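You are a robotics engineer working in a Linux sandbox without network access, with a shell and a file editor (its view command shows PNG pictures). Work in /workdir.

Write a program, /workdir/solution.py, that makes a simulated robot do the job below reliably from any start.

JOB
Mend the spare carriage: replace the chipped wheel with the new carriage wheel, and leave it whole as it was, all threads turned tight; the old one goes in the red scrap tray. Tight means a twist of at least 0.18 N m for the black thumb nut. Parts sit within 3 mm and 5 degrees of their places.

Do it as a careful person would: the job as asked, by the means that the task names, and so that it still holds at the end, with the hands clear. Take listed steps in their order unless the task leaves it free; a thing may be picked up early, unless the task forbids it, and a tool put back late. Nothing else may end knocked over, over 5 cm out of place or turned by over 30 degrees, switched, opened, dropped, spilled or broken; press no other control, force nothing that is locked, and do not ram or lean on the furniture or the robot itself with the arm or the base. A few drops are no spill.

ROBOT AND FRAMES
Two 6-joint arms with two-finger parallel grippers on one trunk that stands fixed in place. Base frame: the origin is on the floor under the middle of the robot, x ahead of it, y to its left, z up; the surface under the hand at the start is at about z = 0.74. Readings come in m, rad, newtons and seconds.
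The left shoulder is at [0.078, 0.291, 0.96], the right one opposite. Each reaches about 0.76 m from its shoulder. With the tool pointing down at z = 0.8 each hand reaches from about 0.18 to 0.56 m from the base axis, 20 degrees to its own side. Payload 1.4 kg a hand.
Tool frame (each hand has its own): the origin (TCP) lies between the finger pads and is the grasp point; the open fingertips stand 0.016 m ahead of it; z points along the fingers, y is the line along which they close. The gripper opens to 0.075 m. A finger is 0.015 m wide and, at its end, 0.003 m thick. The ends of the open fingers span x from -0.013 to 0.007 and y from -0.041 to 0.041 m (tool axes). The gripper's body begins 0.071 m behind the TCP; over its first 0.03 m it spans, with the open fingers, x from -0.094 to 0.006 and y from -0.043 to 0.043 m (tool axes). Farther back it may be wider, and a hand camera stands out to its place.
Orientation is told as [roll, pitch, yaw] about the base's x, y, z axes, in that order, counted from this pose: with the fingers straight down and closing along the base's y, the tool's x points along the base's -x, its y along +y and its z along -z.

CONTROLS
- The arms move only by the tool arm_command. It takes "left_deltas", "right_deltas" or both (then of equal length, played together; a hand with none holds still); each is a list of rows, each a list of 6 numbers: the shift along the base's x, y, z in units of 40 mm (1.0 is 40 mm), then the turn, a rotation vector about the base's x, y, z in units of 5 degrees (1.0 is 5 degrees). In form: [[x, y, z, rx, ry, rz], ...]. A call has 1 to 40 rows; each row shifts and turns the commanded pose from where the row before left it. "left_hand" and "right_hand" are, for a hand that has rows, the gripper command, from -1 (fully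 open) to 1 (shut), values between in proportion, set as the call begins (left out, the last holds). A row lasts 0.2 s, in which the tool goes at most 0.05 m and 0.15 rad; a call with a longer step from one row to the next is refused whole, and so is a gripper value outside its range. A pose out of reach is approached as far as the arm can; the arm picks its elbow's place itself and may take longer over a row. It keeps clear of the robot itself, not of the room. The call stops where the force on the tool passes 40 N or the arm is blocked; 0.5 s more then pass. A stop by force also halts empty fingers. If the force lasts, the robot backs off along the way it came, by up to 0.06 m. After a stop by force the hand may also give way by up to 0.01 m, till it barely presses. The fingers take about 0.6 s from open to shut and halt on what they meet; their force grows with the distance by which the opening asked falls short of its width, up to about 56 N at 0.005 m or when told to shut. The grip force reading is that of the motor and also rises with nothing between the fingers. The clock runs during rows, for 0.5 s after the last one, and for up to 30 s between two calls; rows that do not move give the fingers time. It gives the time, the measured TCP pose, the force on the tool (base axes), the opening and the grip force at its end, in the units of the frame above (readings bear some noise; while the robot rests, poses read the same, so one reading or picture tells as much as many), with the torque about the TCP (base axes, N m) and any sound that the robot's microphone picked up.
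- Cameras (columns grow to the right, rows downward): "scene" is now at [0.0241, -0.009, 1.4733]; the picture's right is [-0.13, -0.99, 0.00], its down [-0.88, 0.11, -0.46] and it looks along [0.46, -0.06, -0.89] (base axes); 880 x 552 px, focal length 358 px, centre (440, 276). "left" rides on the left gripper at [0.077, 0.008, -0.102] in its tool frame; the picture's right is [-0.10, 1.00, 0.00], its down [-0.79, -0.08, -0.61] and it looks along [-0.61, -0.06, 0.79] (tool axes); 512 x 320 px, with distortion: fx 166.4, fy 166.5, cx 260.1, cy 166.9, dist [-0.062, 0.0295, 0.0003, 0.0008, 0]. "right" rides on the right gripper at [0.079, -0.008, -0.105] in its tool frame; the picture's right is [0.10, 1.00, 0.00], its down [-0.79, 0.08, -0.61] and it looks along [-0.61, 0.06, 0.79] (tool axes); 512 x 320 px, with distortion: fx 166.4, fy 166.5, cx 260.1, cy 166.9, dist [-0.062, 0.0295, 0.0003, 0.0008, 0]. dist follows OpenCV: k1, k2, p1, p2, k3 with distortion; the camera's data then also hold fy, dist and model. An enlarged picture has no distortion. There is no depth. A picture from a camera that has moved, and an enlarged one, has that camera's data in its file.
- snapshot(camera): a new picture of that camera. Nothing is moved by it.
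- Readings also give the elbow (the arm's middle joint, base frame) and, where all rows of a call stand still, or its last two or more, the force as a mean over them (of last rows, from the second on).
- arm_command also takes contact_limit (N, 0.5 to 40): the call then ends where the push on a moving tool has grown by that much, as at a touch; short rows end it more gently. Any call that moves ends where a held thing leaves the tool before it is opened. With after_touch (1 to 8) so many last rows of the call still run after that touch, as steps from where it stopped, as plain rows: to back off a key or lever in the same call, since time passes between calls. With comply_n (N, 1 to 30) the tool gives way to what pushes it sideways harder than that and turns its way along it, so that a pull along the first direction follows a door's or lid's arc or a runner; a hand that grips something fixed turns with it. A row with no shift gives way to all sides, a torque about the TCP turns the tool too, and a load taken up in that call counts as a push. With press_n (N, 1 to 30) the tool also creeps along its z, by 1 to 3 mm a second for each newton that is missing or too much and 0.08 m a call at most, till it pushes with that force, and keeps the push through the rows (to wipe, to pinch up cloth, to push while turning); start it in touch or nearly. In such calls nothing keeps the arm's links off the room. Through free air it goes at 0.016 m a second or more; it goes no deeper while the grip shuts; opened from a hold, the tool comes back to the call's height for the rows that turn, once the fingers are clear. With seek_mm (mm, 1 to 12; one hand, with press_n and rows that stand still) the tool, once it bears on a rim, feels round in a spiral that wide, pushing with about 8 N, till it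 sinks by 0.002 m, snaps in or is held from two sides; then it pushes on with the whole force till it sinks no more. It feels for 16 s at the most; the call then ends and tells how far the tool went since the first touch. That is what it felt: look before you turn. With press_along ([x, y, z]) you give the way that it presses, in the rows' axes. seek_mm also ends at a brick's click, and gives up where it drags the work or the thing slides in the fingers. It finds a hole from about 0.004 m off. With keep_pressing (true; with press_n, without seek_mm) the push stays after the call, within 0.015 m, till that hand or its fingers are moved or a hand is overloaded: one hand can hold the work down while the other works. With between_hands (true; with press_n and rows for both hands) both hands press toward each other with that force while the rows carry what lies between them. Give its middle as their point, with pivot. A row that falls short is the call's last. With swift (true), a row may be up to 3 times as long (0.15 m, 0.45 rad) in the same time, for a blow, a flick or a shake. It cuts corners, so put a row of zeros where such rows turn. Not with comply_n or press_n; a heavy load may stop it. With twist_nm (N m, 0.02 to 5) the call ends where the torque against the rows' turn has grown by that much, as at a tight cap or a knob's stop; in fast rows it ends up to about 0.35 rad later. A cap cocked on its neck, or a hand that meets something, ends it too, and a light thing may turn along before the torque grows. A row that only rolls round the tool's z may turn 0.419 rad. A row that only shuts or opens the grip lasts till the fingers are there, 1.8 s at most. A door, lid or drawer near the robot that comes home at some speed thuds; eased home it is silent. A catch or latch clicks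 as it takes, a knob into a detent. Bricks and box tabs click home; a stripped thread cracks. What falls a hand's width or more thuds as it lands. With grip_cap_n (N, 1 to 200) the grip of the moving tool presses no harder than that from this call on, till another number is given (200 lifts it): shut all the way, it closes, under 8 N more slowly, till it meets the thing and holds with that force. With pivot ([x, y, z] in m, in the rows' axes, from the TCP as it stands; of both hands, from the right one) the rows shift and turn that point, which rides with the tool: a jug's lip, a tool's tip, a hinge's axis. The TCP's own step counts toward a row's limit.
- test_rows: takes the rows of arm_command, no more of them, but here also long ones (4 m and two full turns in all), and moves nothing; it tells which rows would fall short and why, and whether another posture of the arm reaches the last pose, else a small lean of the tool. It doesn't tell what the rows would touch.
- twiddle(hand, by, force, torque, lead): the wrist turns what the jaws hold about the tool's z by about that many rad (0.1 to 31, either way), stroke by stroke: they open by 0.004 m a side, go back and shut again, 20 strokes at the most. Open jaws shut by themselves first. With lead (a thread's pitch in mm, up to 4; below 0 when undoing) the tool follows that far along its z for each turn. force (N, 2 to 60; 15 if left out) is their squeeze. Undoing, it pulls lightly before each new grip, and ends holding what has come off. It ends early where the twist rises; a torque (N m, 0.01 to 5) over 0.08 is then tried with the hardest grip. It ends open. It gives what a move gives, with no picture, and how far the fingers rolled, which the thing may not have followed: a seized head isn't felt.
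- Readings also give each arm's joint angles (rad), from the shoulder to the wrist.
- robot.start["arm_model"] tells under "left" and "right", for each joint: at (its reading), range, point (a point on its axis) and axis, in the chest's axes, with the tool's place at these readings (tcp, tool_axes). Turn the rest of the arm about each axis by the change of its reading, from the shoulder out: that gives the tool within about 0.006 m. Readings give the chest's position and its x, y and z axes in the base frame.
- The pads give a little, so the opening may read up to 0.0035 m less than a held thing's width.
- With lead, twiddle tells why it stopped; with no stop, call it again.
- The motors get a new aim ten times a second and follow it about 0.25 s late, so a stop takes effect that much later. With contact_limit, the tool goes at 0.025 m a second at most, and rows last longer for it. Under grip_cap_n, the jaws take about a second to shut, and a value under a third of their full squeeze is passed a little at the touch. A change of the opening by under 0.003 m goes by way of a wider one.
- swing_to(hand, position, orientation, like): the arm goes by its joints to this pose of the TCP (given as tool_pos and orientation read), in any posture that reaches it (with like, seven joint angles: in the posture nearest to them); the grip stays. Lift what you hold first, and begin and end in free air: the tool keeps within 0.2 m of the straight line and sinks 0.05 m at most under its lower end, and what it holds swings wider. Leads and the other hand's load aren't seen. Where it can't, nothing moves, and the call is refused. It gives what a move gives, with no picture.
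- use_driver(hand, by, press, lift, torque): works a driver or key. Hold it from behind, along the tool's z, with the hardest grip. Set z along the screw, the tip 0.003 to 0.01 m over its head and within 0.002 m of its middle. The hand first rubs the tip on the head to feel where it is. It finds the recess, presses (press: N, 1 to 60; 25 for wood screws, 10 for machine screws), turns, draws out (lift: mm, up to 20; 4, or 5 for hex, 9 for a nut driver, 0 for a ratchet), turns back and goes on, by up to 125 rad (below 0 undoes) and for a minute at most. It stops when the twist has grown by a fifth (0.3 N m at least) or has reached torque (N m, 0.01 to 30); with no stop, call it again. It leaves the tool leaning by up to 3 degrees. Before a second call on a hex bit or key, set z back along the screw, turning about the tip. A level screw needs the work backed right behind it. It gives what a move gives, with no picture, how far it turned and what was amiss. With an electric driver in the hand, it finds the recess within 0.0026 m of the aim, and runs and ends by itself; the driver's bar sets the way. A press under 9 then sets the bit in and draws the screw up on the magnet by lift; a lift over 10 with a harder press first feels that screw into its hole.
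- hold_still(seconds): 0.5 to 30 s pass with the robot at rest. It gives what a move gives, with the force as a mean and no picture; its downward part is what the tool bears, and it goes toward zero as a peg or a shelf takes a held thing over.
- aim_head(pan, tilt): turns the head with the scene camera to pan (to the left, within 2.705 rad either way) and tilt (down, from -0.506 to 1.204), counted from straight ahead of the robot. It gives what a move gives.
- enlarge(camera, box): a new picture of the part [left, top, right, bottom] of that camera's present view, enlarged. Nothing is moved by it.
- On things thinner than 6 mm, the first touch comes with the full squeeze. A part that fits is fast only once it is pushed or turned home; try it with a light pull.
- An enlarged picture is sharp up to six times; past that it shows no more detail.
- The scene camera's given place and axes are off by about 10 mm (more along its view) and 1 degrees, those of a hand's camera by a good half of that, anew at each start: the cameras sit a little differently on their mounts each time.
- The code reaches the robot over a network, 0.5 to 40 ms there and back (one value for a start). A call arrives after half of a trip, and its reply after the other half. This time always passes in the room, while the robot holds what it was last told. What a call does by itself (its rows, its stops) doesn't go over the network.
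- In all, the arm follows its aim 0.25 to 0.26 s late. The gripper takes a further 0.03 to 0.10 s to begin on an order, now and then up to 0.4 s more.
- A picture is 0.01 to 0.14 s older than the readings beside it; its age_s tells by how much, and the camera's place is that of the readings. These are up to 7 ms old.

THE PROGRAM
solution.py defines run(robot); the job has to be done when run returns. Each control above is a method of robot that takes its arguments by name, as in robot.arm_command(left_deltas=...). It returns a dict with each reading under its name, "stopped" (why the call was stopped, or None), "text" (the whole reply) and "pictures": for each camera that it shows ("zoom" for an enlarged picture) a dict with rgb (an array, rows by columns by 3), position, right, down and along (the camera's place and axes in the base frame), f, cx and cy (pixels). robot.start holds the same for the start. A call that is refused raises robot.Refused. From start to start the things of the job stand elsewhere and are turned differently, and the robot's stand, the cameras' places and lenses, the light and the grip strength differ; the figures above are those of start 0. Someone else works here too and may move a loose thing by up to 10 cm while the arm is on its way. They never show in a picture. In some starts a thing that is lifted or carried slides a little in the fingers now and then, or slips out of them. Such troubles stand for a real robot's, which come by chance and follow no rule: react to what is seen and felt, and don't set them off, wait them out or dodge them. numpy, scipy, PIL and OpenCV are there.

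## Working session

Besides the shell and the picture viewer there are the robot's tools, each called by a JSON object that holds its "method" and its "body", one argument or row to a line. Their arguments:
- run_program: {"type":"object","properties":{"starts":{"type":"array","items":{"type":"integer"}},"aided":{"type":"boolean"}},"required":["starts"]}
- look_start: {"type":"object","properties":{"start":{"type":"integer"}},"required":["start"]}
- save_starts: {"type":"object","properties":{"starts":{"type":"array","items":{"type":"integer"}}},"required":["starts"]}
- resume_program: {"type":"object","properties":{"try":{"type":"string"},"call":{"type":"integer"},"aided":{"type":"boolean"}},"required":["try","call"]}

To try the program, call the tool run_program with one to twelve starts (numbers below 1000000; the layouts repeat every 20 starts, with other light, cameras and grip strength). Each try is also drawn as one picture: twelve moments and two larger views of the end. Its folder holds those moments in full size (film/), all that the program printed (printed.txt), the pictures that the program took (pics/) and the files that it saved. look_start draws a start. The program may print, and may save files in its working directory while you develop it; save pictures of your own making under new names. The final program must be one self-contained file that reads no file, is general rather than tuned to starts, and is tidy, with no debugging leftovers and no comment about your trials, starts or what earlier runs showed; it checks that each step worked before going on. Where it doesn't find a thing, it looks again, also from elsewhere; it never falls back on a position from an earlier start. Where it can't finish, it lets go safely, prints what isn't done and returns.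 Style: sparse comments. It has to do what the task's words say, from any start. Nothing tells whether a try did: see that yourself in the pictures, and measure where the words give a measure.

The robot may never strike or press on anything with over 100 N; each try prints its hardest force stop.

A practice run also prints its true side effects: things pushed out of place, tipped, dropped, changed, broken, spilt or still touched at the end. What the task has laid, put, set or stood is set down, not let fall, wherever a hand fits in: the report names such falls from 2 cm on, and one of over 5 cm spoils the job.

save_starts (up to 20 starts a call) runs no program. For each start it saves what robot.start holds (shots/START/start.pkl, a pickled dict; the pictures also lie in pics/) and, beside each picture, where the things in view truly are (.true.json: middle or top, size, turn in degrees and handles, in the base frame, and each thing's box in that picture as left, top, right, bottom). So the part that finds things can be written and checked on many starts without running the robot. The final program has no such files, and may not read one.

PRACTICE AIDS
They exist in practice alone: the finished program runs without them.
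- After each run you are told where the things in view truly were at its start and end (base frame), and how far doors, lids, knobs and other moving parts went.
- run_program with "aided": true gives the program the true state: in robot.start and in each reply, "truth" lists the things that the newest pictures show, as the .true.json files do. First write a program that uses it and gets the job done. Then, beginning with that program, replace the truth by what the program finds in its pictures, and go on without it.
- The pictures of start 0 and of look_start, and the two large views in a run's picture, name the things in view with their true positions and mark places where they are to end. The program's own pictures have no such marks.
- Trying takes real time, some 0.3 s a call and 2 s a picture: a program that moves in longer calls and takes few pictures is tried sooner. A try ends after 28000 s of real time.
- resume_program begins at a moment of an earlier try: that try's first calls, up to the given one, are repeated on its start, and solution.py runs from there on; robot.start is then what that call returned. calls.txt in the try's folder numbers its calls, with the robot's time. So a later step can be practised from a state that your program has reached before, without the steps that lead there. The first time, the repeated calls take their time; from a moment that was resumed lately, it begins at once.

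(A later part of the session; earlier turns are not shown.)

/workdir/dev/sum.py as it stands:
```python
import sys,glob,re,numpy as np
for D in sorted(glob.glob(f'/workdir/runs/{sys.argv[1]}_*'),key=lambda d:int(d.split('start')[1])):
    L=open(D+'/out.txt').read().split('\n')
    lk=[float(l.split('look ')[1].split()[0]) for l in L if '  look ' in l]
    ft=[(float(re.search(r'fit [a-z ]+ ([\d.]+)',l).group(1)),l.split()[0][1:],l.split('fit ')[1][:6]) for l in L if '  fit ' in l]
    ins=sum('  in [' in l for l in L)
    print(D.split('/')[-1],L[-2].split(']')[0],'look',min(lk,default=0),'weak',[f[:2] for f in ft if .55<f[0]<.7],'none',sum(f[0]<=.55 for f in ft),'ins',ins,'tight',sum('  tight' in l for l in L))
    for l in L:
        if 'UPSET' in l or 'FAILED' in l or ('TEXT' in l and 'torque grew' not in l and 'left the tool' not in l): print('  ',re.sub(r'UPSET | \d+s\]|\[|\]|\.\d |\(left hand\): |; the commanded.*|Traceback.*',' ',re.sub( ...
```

{"method": "run_program", "body": {
  "starts": [32,36,22,25,29,35],
  "aided": true
}}

```text
start 32: the program ran to its end; ended at 1266 s after 585 calls; force stops 0; side effects: none; picture: runs/019_start32/film.png
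truly, at the start (base frame, m): carriage wheel middle [0.543, 0.288, 0.747], turned 133.0 degrees; carriage wheel middle [0.496, 0.061, 0.779], turned -45.0 degrees; carriage wheel middle [0.465, 0.194, 0.779], turned -45.0 degrees; carriage cover plate middle [0.481, 0.127, 0.802], turned -45.0 degrees; black thumb nut middle [0.445, 0.163, 0.81], turned -45.0 degrees; black thumb nut middle [0.516, 0.092, 0.81], turned -45.0 degrees; chipped wheel middle [0.414, 0.143, 0.779], turned -45.0 degrees; red scrap tray top [0.717, 0.083, 0.744], turned -53.0 degrees; letter y cutout middle [0.278, 0.465, 0.748], turned -51.0 degrees; letter o cutout middle [0.332, 0.519, 0.748], turned -50.0 degrees; letter a cutout middle [0.228, 0.515, 0.748], turned -35.0 degrees; letter c cutout middle [0.282, 0.569, 0.748], turned -57.0 degrees; letter m cutout middle [0.387, 0.574, 0.748], turned -41.0 degrees; letter g cutout middle [0.336, 0.624, 0.748], turned -54.0 degrees; short frame strip middle [0.239, 0.617, 0.746], turned 45.0 degrees; knurled steel nut middle [0.414, 0.647, 0.748], turned -135.0 degrees
truly, at the end (base frame, m): carriage wheel middle [0.415, 0.143, 0.779], turned 139.0 degrees; carriage wheel middle [0.496, 0.061, 0.779], turned -45.0 degrees; carriage wheel middle [0.465, 0.194, 0.779], turned -45.0 degrees; carriage cover plate middle [0.481, 0.127, 0.802], turned -45.0 degrees; brass collar middle [0.446, 0.162, 0.797], turned -161.0 degrees; black thumb nut middle [0.445, 0.163, 0.81], turned -52.0 degrees; black thumb nut middle [0.516, 0.092, 0.81], turned 8.0 degrees; chipped wheel middle [0.731, 0.089, 0.751], turned -87.0 degrees; red scrap tray top [0.717, 0.083, 0.744], turned -53.0 degrees; letter a cutout middle [0.228, 0.515, 0.748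], turned -35.0 degrees; letter y cutout middle [0.278, 0.465, 0.748], turned -51.0 degrees; letter c cutout middle [0.282, 0.569, 0.748], turned -57.0 degrees; letter o cutout middle [0.332, 0.519, 0.748], turned -50.0 degrees; short frame strip middle [0.239, 0.617, 0.746], turned 45.0 degrees; letter g cutout middle [0.336, 0.624, 0.748], turned -54.0 degrees; letter m cutout middle [0.387, 0.574, 0.748], turned -41.0 degrees

start 36: the program ran to its end; ended at 954 s after 416 calls; force stops 2, the hardest at 47 N; side effects: none; picture: runs/019_start36/film.png
truly, at the start (base frame, m): carriage wheel middle [0.358, 0.354, 0.747], turned -137.0 degrees; carriage wheel middle [0.461, 0.026, 0.779], turned -45.0 degrees; carriage wheel middle [0.512, 0.076, 0.779], turned -45.0 degrees; carriage wheel middle [0.43, 0.158, 0.779], turned -45.0 degrees; carriage cover plate middle [0.445, 0.092, 0.802], turned -45.0 degrees; black thumb nut middle [0.41, 0.127, 0.81], turned -45.0 degrees; black thumb nut middle [0.481, 0.057, 0.81], turned -45.0 degrees; chipped wheel middle [0.379, 0.108, 0.779], turned -45.0 degrees; red scrap tray top [0.666, 0.028, 0.744], turned -77.0 degrees; letter y cutout middle [0.242, 0.429, 0.748], turned -51.0 degrees; letter o cutout middle [0.297, 0.484, 0.748], turned -50.0 degrees; letter a cutout middle [0.192, 0.479, 0.748], turned -35.0 degrees; letter m cutout middle [0.351, 0.538, 0.748], turned -41.0 degrees; letter c cutout middle [0.247, 0.534, 0.748], turned -57.0 degrees; letter g cutout middle [0.301, 0.588, 0.748], turned -54.0 degrees
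truly, at the end (base frame, m): carriage wheel middle [0.379, 0.107, 0.779], turned -152.0 degrees; carriage wheel middle [0.461, 0.026, 0.779], turned 2.0 degrees; carriage wheel middle [0.512, 0.076, 0.779], turned -45.0 degrees; carriage wheel middle [0.43, 0.158, 0.779], turned -47.0 degrees; carriage cover plate middle [0.445, 0.091, 0.802], turned -45.0 degrees; brass collar middle [0.424, 0.403, 0.744], turned -3.0 degrees; brass collar middle [0.35, 0.146, 0.744], turned -27.0 degrees; black thumb nut middle [0.399, 0.251, 0.748], turned -41.0 degrees; black thumb nut middle [0.323, 0.246, 0.748], turned -59.0 degrees; chipped wheel middle [0.671, 0.025, 0.751], turned -84.0 degrees; red scrap tray top [0.666, 0.028, 0.744], turned -77.0 degrees; letter a cutout middle [0.192, 0.479, 0.748], turned -35.0 degrees; letter y cutout middle [0.242, 0.429, 0.748], turned -51.0 degrees; letter c cutout middle [0.247, 0.534, 0.748], turned -57.0 degrees; letter o cutout middle [0.297, 0.484, 0.748], turned -50.0 degrees; short frame strip middle [0.204, 0.581, 0.746], turned 45.0 degrees

start 22: the program ran to its end; ended at 1223 s after 396 calls; force stops 0; side effects: none; picture: runs/019_start22/film.png
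truly, at the start (base frame, m): carriage wheel middle [0.36, 0.083, 0.747], turned -167.0 degrees; carriage wheel middle [0.496, 0.061, 0.779], turned -45.0 degrees; carriage wheel middle [0.465, 0.194, 0.779], turned -45.0 degrees; carriage cover plate middle [0.481, 0.127, 0.802], turned -45.0 degrees; black thumb nut middle [0.445, 0.163, 0.81], turned -45.0 degrees; black thumb nut middle [0.516, 0.092, 0.81], turned -45.0 degrees; chipped wheel middle [0.414, 0.143, 0.779], turned -45.0 degrees; red scrap tray top [0.566, 0.308, 0.744], turned -31.0 degrees; letter y cutout middle [0.278, 0.465, 0.748], turned -51.0 degrees; red scrap tray middle [0.566, 0.308, 0.755], turned -31.0 degrees; letter o cutout middle [0.332, 0.519, 0.748], turned -50.0 degrees; letter a cutout middle [0.228, 0.515, 0.748], turned -35.0 degrees; letter c cutout middle [0.282, 0.569, 0.748], turned -57.0 degrees; letter m cutout middle [0.387, 0.574, 0.748], turned -41.0 degrees; short frame strip middle [0.239, 0.617, 0.746], turned 45.0 degrees; letter g cutout middle [0.336, 0.624, 0.748], turned -54.0 degrees
truly, at the end (base frame, m):

start 25: the program ran to its end; ended at 1224 s after 569 calls; force stops 0; side effects: none; picture: runs/019_start25/film.png
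truly, at the start (base frame, m): carriage wheel middle [0.514, 0.128, 0.747], turned -93.0 degrees; carriage wheel middle [0.461, -0.045, 0.779], turned -45.0 degrees; carriage wheel middle [0.512, 0.006, 0.779], turned -45.0 degrees; carriage wheel middle [0.43, 0.088, 0.779], turned -45.0 degrees; carriage cover plate middle [0.445, 0.021, 0.802], turned -45.0 degrees; black thumb nut middle [0.41, 0.057, 0.81], turned -45.0 degrees; black thumb nut middle [0.481, -0.014, 0.81], turned -45.0 degrees; chipped wheel middle [0.379, 0.037, 0.779], turned -45.0 degrees; red scrap tray top [0.665, -0.065, 0.744], turned -31.0 degrees; letter c cutout middle [0.247, 0.463, 0.748], turned -57.0 degrees; letter g cutout middle [0.301, 0.518, 0.748], turned -54.0 degrees; letter o cutout middle [0.297, 0.413, 0.748], turned -50.0 degrees; short frame strip middle [0.204, 0.511, 0.746], turned 45.0 degrees; letter a cutout middle [0.192, 0.409, 0.748], turned -35.0 degrees; letter m cutout middle [0.351, 0.467, 0.748], turned -41.0 degrees; letter y cutout middle [0.242, 0.359, 0.748], turned -51.0 degrees
truly, at the end (base frame, m): carriage wheel middle [0.379, 0.037, 0.779], turned -85.0 degrees; carriage wheel middle [0.461, -0.045, 0.779], turned -44.0 degrees; carriage wheel middle [0.512, 0.006, 0.779], turned -45.0 degrees; carriage wheel middle [0.43, 0.088, 0.779], turned -45.0 degrees; carriage cover plate middle [0.445, 0.022, 0.802], turned -45.0 degrees; brass collar middle [0.41, 0.057, 0.797], turned -44.0 degrees; black thumb nut middle [0.41, 0.057, 0.81], turned -37.0 degrees; black thumb nut middle [0.481, -0.014, 0.81], turned -106.0 degrees; chipped wheel middle [0.684, -0.069, 0.751], turned -48.0 degrees; red scrap tray top [0.665, -0.065, 0.744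], turned -31.0 degrees; letter a cutout middle [0.192, 0.409, 0.748], turned -35.0 degrees; letter c cutout middle [0.247, 0.463, 0.748], turned -57.0 degrees; short frame strip middle [0.204, 0.511, 0.746], turned 45.0 degrees; letter y cutout middle [0.242, 0.359, 0.748], turned -51.0 degrees; letter o cutout middle [0.297, 0.413, 0.748], turned -50.0 degrees; letter g cutout middle [0.301, 0.518, 0.748], turned -54.0 degrees

start 29: the program ran to its end; ended at 1139 s after 386 calls; force stops 0; side effects: none; picture: runs/019_start29/film.png
truly, at the start (base frame, m): carriage wheel middle [0.343, -0.082, 0.747], turned 44.0 degrees; carriage wheel middle [0.461, -0.045, 0.779], turned -45.0 degrees; carriage wheel middle [0.512, 0.006, 0.779], turned -45.0 degrees; carriage wheel middle [0.43, 0.088, 0.779], turned -45.0 degrees; carriage cover plate middle [0.445, 0.021, 0.802], turned -45.0 degrees; black thumb nut middle [0.41, 0.057, 0.81], turned -45.0 degrees; black thumb nut middle [0.481, -0.014, 0.81], turned -45.0 degrees; chipped wheel middle [0.379, 0.037, 0.779], turned -45.0 degrees; red scrap tray top [0.585, 0.078, 0.744], turned 41.0 degrees; letter y cutout middle [0.243, 0.359, 0.748], turned -51.0 degrees; letter o cutout middle [0.297, 0.413, 0.748], turned -50.0 degrees; letter a cutout middle [0.192, 0.409, 0.748], turned -35.0 degrees; leaflet middle [0.604, 0.328, 0.873], turned -50.0 degrees; letter c cutout middle [0.247, 0.463, 0.748], turned -57.0 degrees; red scrap tray middle [0.585, 0.078, 0.755], turned 41.0 degrees; letter m cutout middle [0.351, 0.467, 0.748], turned -41.0 degrees
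truly, at the end (base frame, m): carriage wheel middle [0.379, 0.037, 0.779], turned 102.0 degrees; carriage wheel middle [0.461, -0.045, 0.779], turned -45.0 degrees; carriage wheel middle [0.512, 0.005, 0.779], turned -46.0 degrees; carriage wheel middle [0.43, 0.088, 0.779], turned -53.0 degrees; carriage cover plate middle [0.462, 0.139, 0.777], turned -17.0 degrees; brass collar middle [0.513, 0.196, 0.744], turned -35.0 degrees; brass collar middle [0.351, 0.088, 0.744], turned -56.0 degrees; black thumb nut middle [0.356, 0.165, 0.748], turned -49.0 degrees; black thumb nut middle [0.46, 0.188, 0.748], turned -94.0 degrees; chipped wheel middle [0.598, 0.073, 0.751], turned -29.0 degrees; red scrap tray top [0.599, 0.07, 0.744], turned 41.0 degrees; letter c cutout middle [0.247, 0.463, 0.748], turned -57.0 degrees; short frame strip middle [0.204, 0.511, 0.746], turned 45.0 degrees; letter a cutout middle [0.192, 0.409, 0.748], turned -35.0 degrees; letter o cutout middle [0.297, 0.413, 0.748], turned -50.0 degrees; letter g cutout middle [0.301, 0.518, 0.748], turned -54.0 degrees

start 35: the program ran to its end; ended at 826 s after 356 calls; force stops 0; side effects: cr worn was dropped, not set down; picture: runs/019_start35/film.png
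truly, at the start (base frame, m): carriage wheel middle [0.239, 0.166, 0.747], turned -144.0 degrees; carriage wheel middle [0.426, -0.01, 0.779], turned -45.0 degrees; carriage wheel middle [0.477, 0.041, 0.779], turned -45.0 degrees; carriage wheel middle [0.395, 0.123, 0.779], turned -45.0 degrees; carriage cover plate middle [0.41, 0.057, 0.802], turned -45.0 degrees; black thumb nut middle [0.375, 0.092, 0.81], turned -45.0 degrees; black thumb nut middle [0.445, 0.021, 0.81], turned -45.0 degrees; chipped wheel middle [0.344, 0.072, 0.779], turned -45.0 degrees; red scrap tray top [0.544, 0.137, 0.744], turned 129.0 degrees; letter y cutout middle [0.207, 0.394, 0.748], turned -51.0 degrees; letter o cutout middle [0.262, 0.448, 0.748], turned -50.0 degrees; red scrap tray middle [0.544, 0.137, 0.755], turned 129.0 degrees; letter a cutout middle [0.157, 0.444, 0.748], turned -35.0 degrees; letter m cutout middle [0.316, 0.503, 0.748], turned -41.0 degrees; leaflet middle [0.636, 0.389, 0.873], turned -62.0 degrees; letter c cutout middle [0.211, 0.499, 0.748], turned -57.0 degrees
truly, at the end (base frame, m): carriage wheel middle [0.344, 0.072, 0.779], turned -49.0 degrees; carriage wheel middle [0.426, -0.01, 0.779], turned -45.0 degrees; carriage wheel middle [0.477, 0.041, 0.779], turned -45.0 degrees; carriage wheel middle [0.395, 0.123, 0.779], turned -45.0 degrees; carriage cover plate middle [0.552, -0.101, 0.755], turned -43.0 degrees; brass collar middle [0.267, 0.027, 0.744], turned -78.0 degrees; brass collar middle [0.24, 0.079, 0.744], turned -82.0 degrees; black thumb nut middle [0.31, -0.017, 0.748], turned -81.0 degrees; black thumb nut middle [0.35, -0.063, 0.748], turned -59.0 degrees; chipped wheel middle [0.575, 0.119, 0.751], turned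 -72.0 degrees; red scrap tray top [0.544, 0.134, 0.744], turned 130.0 degrees; letter c cutout middle [0.211, 0.499, 0.748], turned -57.0 degrees; letter a cutout middle [0.157, 0.444, 0.748], turned -35.0 degrees; letter o cutout middle [0.262, 0.448, 0.748], turned -50.0 degrees; letter y cutout middle [0.207, 0.394, 0.748], turned -51.0 degrees; short frame strip middle [0.168, 0.546, 0.746], turned 45.0 degrees
```

```bash
cd /workdir; python3 dev/sum.py 019 | grep -vE 'injected|thud'
```

```text
019_start22  look 0.76 weak [(0.58, '22'), (0.58, '262'), (0.57, '278'), (0.57, '294'), (0.58, '310'), (0.61, '313'), (0.57, '338'), (0.65, '341'), (0.67, '350'), (0.58, '366'), (0.67, '369'), (0.64, '376'), (0.58, '392')] none 43 ins 0 tight 0
    18 the thumb nut has moved
    25 the thumb nut has moved
    34 the thumb nut has moved
    75 INJECT thumb nut 0 -139 102. 131. 
    151 INJECT collar 0 -139 34. 130.8 
    166 INJECT collar 0 -21 7 134.5 
    209 INJECT cover plate 0 -35 30 120.9 
    265 the cover plate has moved
    281 the cover plate has moved
    297 the cover plate has moved
    318 the fingers missed the cover plate
    325 the cover plate has moved
    346 the fingers missed the cover plate
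    353 the cover plate has moved
    372 the fingers missed the cover plate
    379 the cover plate has moved
    392 FAILED the cover plate did not get to its place 
019_start25 [565 1216s look 0.85 weak [(0.62, '276'), (0.65, '470')] none 6 ins 10 tight 2
    55 INJECT thumb nut 0 -139 -18 132.1 
    136 INJECT collar 0 -13 -15 135.9 
    165 INJECT cover plate 0 -102 33 128.3 
    195 INJECT chipped wheel 0 -57 -35 130.9 
    259 INJECT cover plate 0 -4 -0 125.4 
    319 INJECT collar 0 -66 -103. 130.6 
    467 INJECT thumb nut 0 -123 -25. 117.9 
019_start29  look 0.84 weak [(0.68, '162'), (0.56, '262'), (0.56, '264'), (0.56, '336')] none 38 ins 2 tight 0
    51 INJECT thumb nut 0 -170 34 44.1 
    132 INJECT collar 0 -117 -17 141.5 
    146 INJECT cover plate 0 -177 95 130.5 
    175 INJECT chipped wheel 0 -46 37 140.5 
    211 INJECT new wheel 0 -4 -138 128.4 
    244 INJECT cover plate 0 -64 28 129.4 
    382 FAILED the cover plate was not found Traceback (most recent call last):
  File "/workdir/dev/sum.py", line 5, in <module>
    ft=[(float(re.search(r'fit [a-z ]+ ([\d.]+)',l).group(1)),l.split()[0][1:],l.split('fit ')[1][:6]) for l in L if '  fit ' in l]
               ^^^^^^^^^^^^^^^^^^^^^^^^^^^^^^^^^^^^^^^^^^
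AttributeError: 'NoneType' object has no attribute 'group'
```

```bash
cd /workdir && ls && ls runs | tail -20 && wc -l src/*.py && cat dev/sum.py && cat dev/build.sh
```

```text
dev
pics
runs
shots
solution.py
src
start0
017_start34
017_start35
017_start36
017_start37
017_start38
017_start39
018_start22
018_start24
018_start25
018_start27
018_start29
018_start32
018_start35
018_start36
019_start22
019_start25
019_start29
019_start32
019_start35
019_start36
   81 src/a_base.py
  255 src/b_vision.py
  246 src/c_arm.py
  202 src/d_things.py
  116 src/e_bench.py
  119 src/f_plan.py
  110 src/g_wrench.py
  318 src/h_job.py
 1447 total
import sys,glob,re,numpy as np
for D in sorted(glob.glob(f'/workdir/runs/{sys.argv[1]}_*'),key=lambda d:int(d.split('start')[1])):
    L=open(D+'/out.txt').read().split('\n')
    lk=[float(l.split('look ')[1].split()[0]) for l in L if '  look ' in l]
    ft=[(float(re.search(r'fit [a-z ]+ ([\d.]+)',l).group(1)),l.split()[0][1:],l.split('fit ')[1][:6]) for l in L if '  fit ' in l]
    ins=sum('  in [' in l for l in L)
    print(D.split('/')[-1],L[-2].split(']')[0],'look',min(lk,default=0),'weak',[f[:2] for f in ft if .55<f[0]<.7],'none',sum(f[0]<=.55 for f in ft),'ins',ins,'tight',sum('  tight' in l for l in L))
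    for l in L:
        if 'UPSET' in l or 'FAILED' in l or ('TEXT' in l and 'torque grew' not in l and 'left the tool' not in l): print('  ',re.sub(r'UPSET | \d+s\]|\[|\]|\.\d |\(left hand\): |; the commanded.*|Traceback.*',' ',re.sub(' +',' ',l)).replace('  ',' ').replace('  ',' ')[:110])
#!/bin/bash
cd /workdir
if [ "$1" = final ]; then cat src/*.py | grep -vE '^\s*(dbg|note)\(' > solution.py
elif [ "$1" = inject ]; then (cat src/*.py dev/wrap.py dev/inject.py; echo "SEED=$2"; echo "def print(*a,file=None,_p=print): file and _p(*a,file=file)") > solution.py
else cat src/*.py dev/wrap.py > solution.py; fi
python3 -c "import ast;ast.parse(open('solution.py').read())" && wc -l solution.py
```

```bash
cd /workdir && cat src/h_job.py
```

```text
class Job:
    def __init__(self, robot):
        self.arm, self.idle_arm = Arm(robot, 'left'), Arm(robot, 'right')
        self.bench = Bench(robot, self.arm)
        self.plan = Planner(self.arm, self.bench)
        self.carriage = self.bench.carriage
        self.held, self.hold = None, None

    def prepare(self):
        self.idle_arm.stand_aside()
        self.arm.stand_aside()
        self.bench.survey()
        if not any(self.arm.find_mount() for _ in self.circle(self.bench.berth(self.carriage.cover))):
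            raise Failed('the hand camera does not make out the fingers')
        if sum(self.look() is not None for _ in self.circle(self.carriage.pose)) < 2:
            raise Failed('the hand camera does not make out the carriage')

    def travel(self, T, width=None):
        self.arm.move(*self.plan.way_to(T), T, width=width)

    def circle(self, place, swings=(0, -1.0, 1.0)):
        """Take the hand's camera round a place, pausing at each viewpoint that it gets to."""
        for swing in swings:
            try:
                self.travel(self.plan.viewpoint(place, swing))
            except Upset:
                if self.held is not None:
                    raise
            else:
                yield swing

    def picture(self, points, border=4):
        view = self.arm.picture(points, border)
        note('pic', self.arm, held=self.held and self.held.name, hold=self.hold, C=self.carriage.pose, parts=[(p.name, p.pose, p.seated) for p in self.carriage.parts], tray=self.bench.tray.pose)
        if self.held is not None:
            self.held.pose = self.arm.tool @ self.hold
            view.block(self.held.pose, self.held.model)
        return view

    def look(self, wary=True):
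        """Correct the arm's model from a picture of the carriage; return that picture, or None."""
        arm, place, model = self.arm, self.carriage.pose, self.carriage.shape()
        view = self.picture(self.carriage.box(place), 4 if len(arm.fixes) > 2 else 25)
        for part in self.carriage.parts:
            if not part.seated and self.carriage.under(part.pose):
                view.block(part.pose, part.model)
        prior = inv(view.pose) @ place
        T, quality = locate(view, model, prior, [0.002] * 3 + [0.005] * 3, 15)
        if len(arm.fixes) < 3 or quality < 0.6:
            guesses = [moved(prior @ spun(0.06 * a), prior[:3, 3] * 0.04 * k) for a in range(-2, 3) for k in range(-2, 3)]
            T, quality = locate(view, model, prior, [0.02] * 3 + [0.1] * 3, 75, guesses, 4)
        dbg('   look', round(quality, 2), between(arm.tool, place @ inv(T) @ inv(arm.mount)) * 1000)
        if quality < 0.6:
            return None
        if wary and len(arm.fixes) > 2 and np.linalg.norm((T - prior)[:3, 3]) > 0.005:
            arm.call('hold_still', seconds=3)
            return self.look(wary=False)
        view.pose = place @ inv(T)
        arm.learn(view.pose @ inv(arm.mount))
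        return view

    def measure(self, thing, guess, again=True):
        if self.carriage.under(guess):
            self.look()
        view = self.picture(thing.box(guess, 0.008))
        note('fit', self.arm, name=thing.name, guess=guess, bench=self.bench)
        for place, solids in self.bench.solids(thing) if not thing.seated else ():
            view.block(place, solids)
        place = thing.fit(view, guess)
        if place is None or not self.bench.may_lie(thing, place):
            return False
        if again and apart(place, guess) > 0.012:
            return self.measure(thing, place, False)
        thing.pose = place
        thing.seated = self.carriage.seats(thing)
        dbg('   at', thing.name, thing.seated, thing.pose[:3, 3] * 1000, 'err', tru(thing.name, thing.pose, self.carriage.pose))
        return True

    def wide_views(self, place):
        for _ in self.circle(place):
            yield self.picture(corners(place[:3, 3], [0.15, 0.15, 0]))
        self.arm.stand_aside()
        yield from self.bench.views()

    def clues(self, thing):
        yield thing.pose
        if thing.seat is not None and apart(thing.pose, self.carriage.seat_of(thing)) < 0.03:
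            yield self.carriage.seat_of(thing)
        for view in self.wide_views(thing.pose):
            yield from self.bench.candidates(thing, view)

    def find(self, thing):
        if not (self.measure(thing, thing.pose)
                or any(self.measure(thing, guess) for guess in self.clues(thing) for _ in self.circle(guess))):
            raise Failed(f'the {thing.name} was not found')

    def take(self, part, grasp, hold):
        arm, expected = self.arm, part.pose
        axis = UP if tilt(expected) > LYING else expected[:3, 2]
        self.travel(moved(grasp, axis * 0.036), part.width + 0.018)
        if not self.measure(part, expected) or (np.abs(between(expected, part.pose)) > [0.01] * 3 + [0.4] * 3).any():
            self.plan.shunned.append(grasp)
            raise Upset(f'the {part.name} has moved')
        grasp = part.pose @ inv(expected) @ grasp
        arm.settle(moved(grasp, axis * 0.015), tries=2)
        short = arm.land(grasp)
        dbg('   landed', between(grasp, arm.tool)[:3] * 1000, arm.read('contact_force'))
        if short < 0.004:
            if isinstance(part, Nut) and self.carriage.seats(part, THREAD + 0.002):
                seat = self.carriage.seat_of(part)
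                grasp = Wrench(arm, seat, hold).undo(max(part.pose[2, 3] - seat[2, 3], 0))
            else:
                arm.grip(0, 4)
                hold = inv(arm.tool) @ grasp @ hold
                hold[1, 3] = 0
        dbg('   gripped', arm.width)
        if short >= 0.004 or abs(arm.width - part.width) > 0.003:
            self.plan.shunned.append(grasp)
            raise Upset(f'the fingers missed the {part.name}')
        part.seated = False
        arm.move(moved(grasp, UP * 0.045), pace=0.006)
        self.held, self.hold = part, hold

    def carry(self, part, place, height):
        """Take the held part over a place; return the tool's pose that sets it down there."""
        goal = self.plan.tool_at(part, place, self.hold)[1]
        if goal is None:
            raise Upset(f'the {part.name} needs another grip')
        self.travel(moved(goal, UP * height))
        return goal

    def check_hold(self, part):
        expected = self.arm.tool @ self.hold
        seen = part.fit(self.arm.picture(part.box(expected, 0.005)), expected, held=True)
        note('held', self.arm, held=part.name, hold=self.hold)
        if seen is not None:
            dbg('   in hand err', tru(part.name, seen, self.carriage.pose))
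            self.hold = inv(self.arm.tool) @ seen

    def lose_hold(self):
        part, self.held = self.held, None
        place = self.arm.tool @ self.hold
        underside = apply(place, np.pad(part.model[0].P, ((0, 1), (0, 1))))
        floor = min(place[2, 3], self.bench.heights(underside, part, 1000).max())
        part.pose = spun(heading(place[:, 0]), [*part.middle(place)[:2], floor])

    def release(self, play=0.014):
        width = self.held.width + play
        self.lose_hold()
        self.arm.let_go(width)
        self.arm.move(moved(self.arm.tool, UP * 0.04), pace=0.012)

    def park(self, part):
        berth = self.bench.berth(part)
        goal = moved(self.carry(part, berth, 0.025), -UP * 0.001)
        short = self.arm.land(goal, 1)
        dbg('   down', between(goal, self.arm.tool)[:3] * 1000, self.arm.read('contact_force'))
        if short > 0.007 + 0.002 * len(self.bench.blocked):
            self.bench.blocked.append((berth, part))
            raise Upset('the place on the table is taken')
        self.release()

    def rub(self, centre, radius):
        """Press the held part down lightly and lead it round in a spiral, so that it finds its pin."""
        arm = self.arm
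        spiral = [turn(UP * 0.8 * k) @ [radius * min(k + 6, 8 * (30 - k)) / 30, 0, 0] for k in range(31)]
        arm.send(arm.pressing([arm.joints_near(moved(centre, shift), arm.q) for shift in spiral], 3))

    def feel_in(self, goal, within):
        """Lower the held part to a goal, feeling round where it stands on a tip."""
        for radius in (0.003, 0.007, None):
            short = self.arm.land(goal, 1)
            dbg('   in', between(goal, self.arm.tool)[:3] * 1000, self.arm.read('contact_force'))
            if short < within:
                return short
            if radius:
                self.rub(moved(goal, UP * short), radius)
        raise Upset(f'the {self.held.name} does not go on')

    def put_on(self, part):
        arm, seat = self.arm, self.carriage.seat_of(part)
        goal = self.carry(part, seat, part.hover + 0.008)
        target = goal @ self.hold
        arm.settle(moved(goal, UP * (part.hover + 0.008)), tries=1)
        self.look()
        self.check_hold(part)
        goal = target @ inv(self.hold)
        arm.settle(moved(goal, UP * part.hover), 0.0008)
        if isinstance(part, Nut):
            short = self.feel_in(moved(goal, UP * (THREAD - 0.001)), 0.004)
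            self.rub(moved(goal, UP * (THREAD - 0.001 + short)), 0.0035)
            if not Wrench(arm, seat, self.hold).start():
                raise Upset('the nut has not caught its thread')
        else:
            self.feel_in(moved(goal, UP * (part.hover - 0.02)), 0.005)
            self.feel_in(moved(goal, -UP * 0.001), 0.003)
        self.release()

    def scrap(self, part):
        arm, tray = self.arm, self.bench.tray
        for _ in self.circle(tray.pose, [0]):
            self.find(tray)
        expected, goal = tray.pose, self.plan.tool_in_tray(part, self.hold)
        if goal is None:
            raise Failed('the tray is out of reach')
        self.travel(moved(goal, UP * 0.04))
        if not self.measure(tray, expected) or apart(tray.pose, expected) > 0.012:
            raise Upset('the tray has moved')
        goal = moved(goal, between(expected, tray.pose)[:3])
        arm.settle(moved(goal, UP * 0.02), 0.002, 2)
        short = arm.land(goal, 1)
        dbg('   tray', between(goal, arm.tool)[:3] * 1000, arm.read('contact_force'))
        if short > 0.012:
            self.plan.shunned.append(goal)
            raise Upset('the hand does not get down into the tray')
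        self.release(0.01)

    def back_off(self):
        arm = self.arm
        if self.held is not None and abs(arm.width - self.held.width) > 0.004:
            self.lose_hold()
        if self.held is None:
            arm.grip(arm.width + 0.014, grip_cap_n=200)
        arm.move(moved(arm.tool, UP * np.clip(CRUISE - arm.tool[2, 3], 0, 0.035)), pace=0.008)

    def bring(self, part, deliver, arrived, *targets):
        """Take a part and deliver it, again and again till it is seen to have arrived."""
        tries = 0
        for _ in range(10):
            try:
                if self.held is None:
                    lying = tilt(part.pose) > LYING
                    self.take(part, *(self.plan.righting(part) if lying else self.plan.grasp(part, *targets)))
                    tries = 0 if lying else 2
                (deliver if tries > 0 else self.park)(part)
            except Upset as trouble:
                print(f'{part.name}: {trouble}')
                dbg('UPSET', trouble)
                tries -= 1
                with suppress(Upset):
                    self.back_off()
            with suppress(Upset):
                if self.held is None:
                    self.find(part)
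                    if arrived(part):
                        return
        raise Failed(f'the {part.name} did not get to its place')

    def take_off(self, part):
        self.bring(part, self.park, lambda p: p.pose[2, 3] < TABLE + 0.007 and tilt(p.pose) < 0.15, self.bench.berth(part))

    def fit_on(self, part):
        rise = THREAD + 0.002 if isinstance(part, Nut) else 0.002
        self.bring(part, self.put_on, lambda p: self.carriage.seats(p, rise), self.carriage.seat_of(part))

    def screw_on(self, nut):
        seat = self.carriage.seat_of(nut)
        for _ in range(4):
            if not self.carriage.seats(nut, THREAD + 0.002):
                self.fit_on(nut)
            wrench = Wrench(self.arm, seat, self.plan.hold_between(nut, seat))
            height, tight = np.clip(nut.pose[2, 3] - seat[2, 3], 0, THREAD), False
            with suppress(Upset):
                self.travel(wrench.at(wrench.swing, height + 0.025), 0.044)
                self.arm.land(wrench.at(wrench.swing, height))
                wrench.do_up(height)
                tight = True
                self.arm.let_go(0.044)
            with suppress(Upset):
                self.back_off()
                self.find(nut)
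                if tight and nut.seated:
                    return
        raise Failed('a nut is not tight on its seat')

    def scrap_chipped_wheel(self):
        carriage, old = self.carriage, ChippedWheel()
        for _ in self.circle(carriage.pose):
            view = self.look()
            worn = [wheel for wheel in carriage.wheels if view is not None and old.shows(view, wheel.pose)]
            if len(worn) == 1:
                break
        else:
            raise Failed('no wheel looks chipped')
        old.seat, old.pose, old.seated = worn[0].seat, worn[0].pose, True
        carriage.parts[carriage.parts.index(worn[0])] = old
        self.bench.spare.seat = old.seat
        self.bring(old, self.scrap, self.bench.tray.holds)

    def leave(self):
        with suppress(Upset):
            if self.held is not None:
                self.park(self.held)
        with suppress(Upset):
            self.back_off()
            self.arm.move(self.plan.over(self.arm.tool))
            self.arm.stand_aside()


def run(robot):
    job = Job(robot)
    carriage = job.carriage
    steps = [('find the things', job.prepare)]
    steps += [(f'take a {p.name} off', job.take_off, p) for p in (*carriage.nuts, *carriage.collars, carriage.cover)]
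    steps += [('put the chipped wheel in the tray', job.scrap_chipped_wheel)]
    steps += [(f'fit a {p.name}', job.fit_on, p) for p in (job.bench.spare, carriage.cover, *carriage.collars[::-1])]
    steps += [('screw a thumb nut tight', job.screw_on, p) for p in carriage.nuts[::-1]]
    while steps:
        _, action, *parts = steps[0]
        dbg('STEP', _)
        try:
            action(*parts)
        except (Failed, Upset, robot.Refused) as trouble:
            print(f'Stopped: {trouble}. Not done: ' + '; '.join(name for name, *_ in steps) + '.')
            dbg('FAILED', trouble, __import__('traceback').format_exc())
            break
        steps.pop(0)
    job.leave()
```

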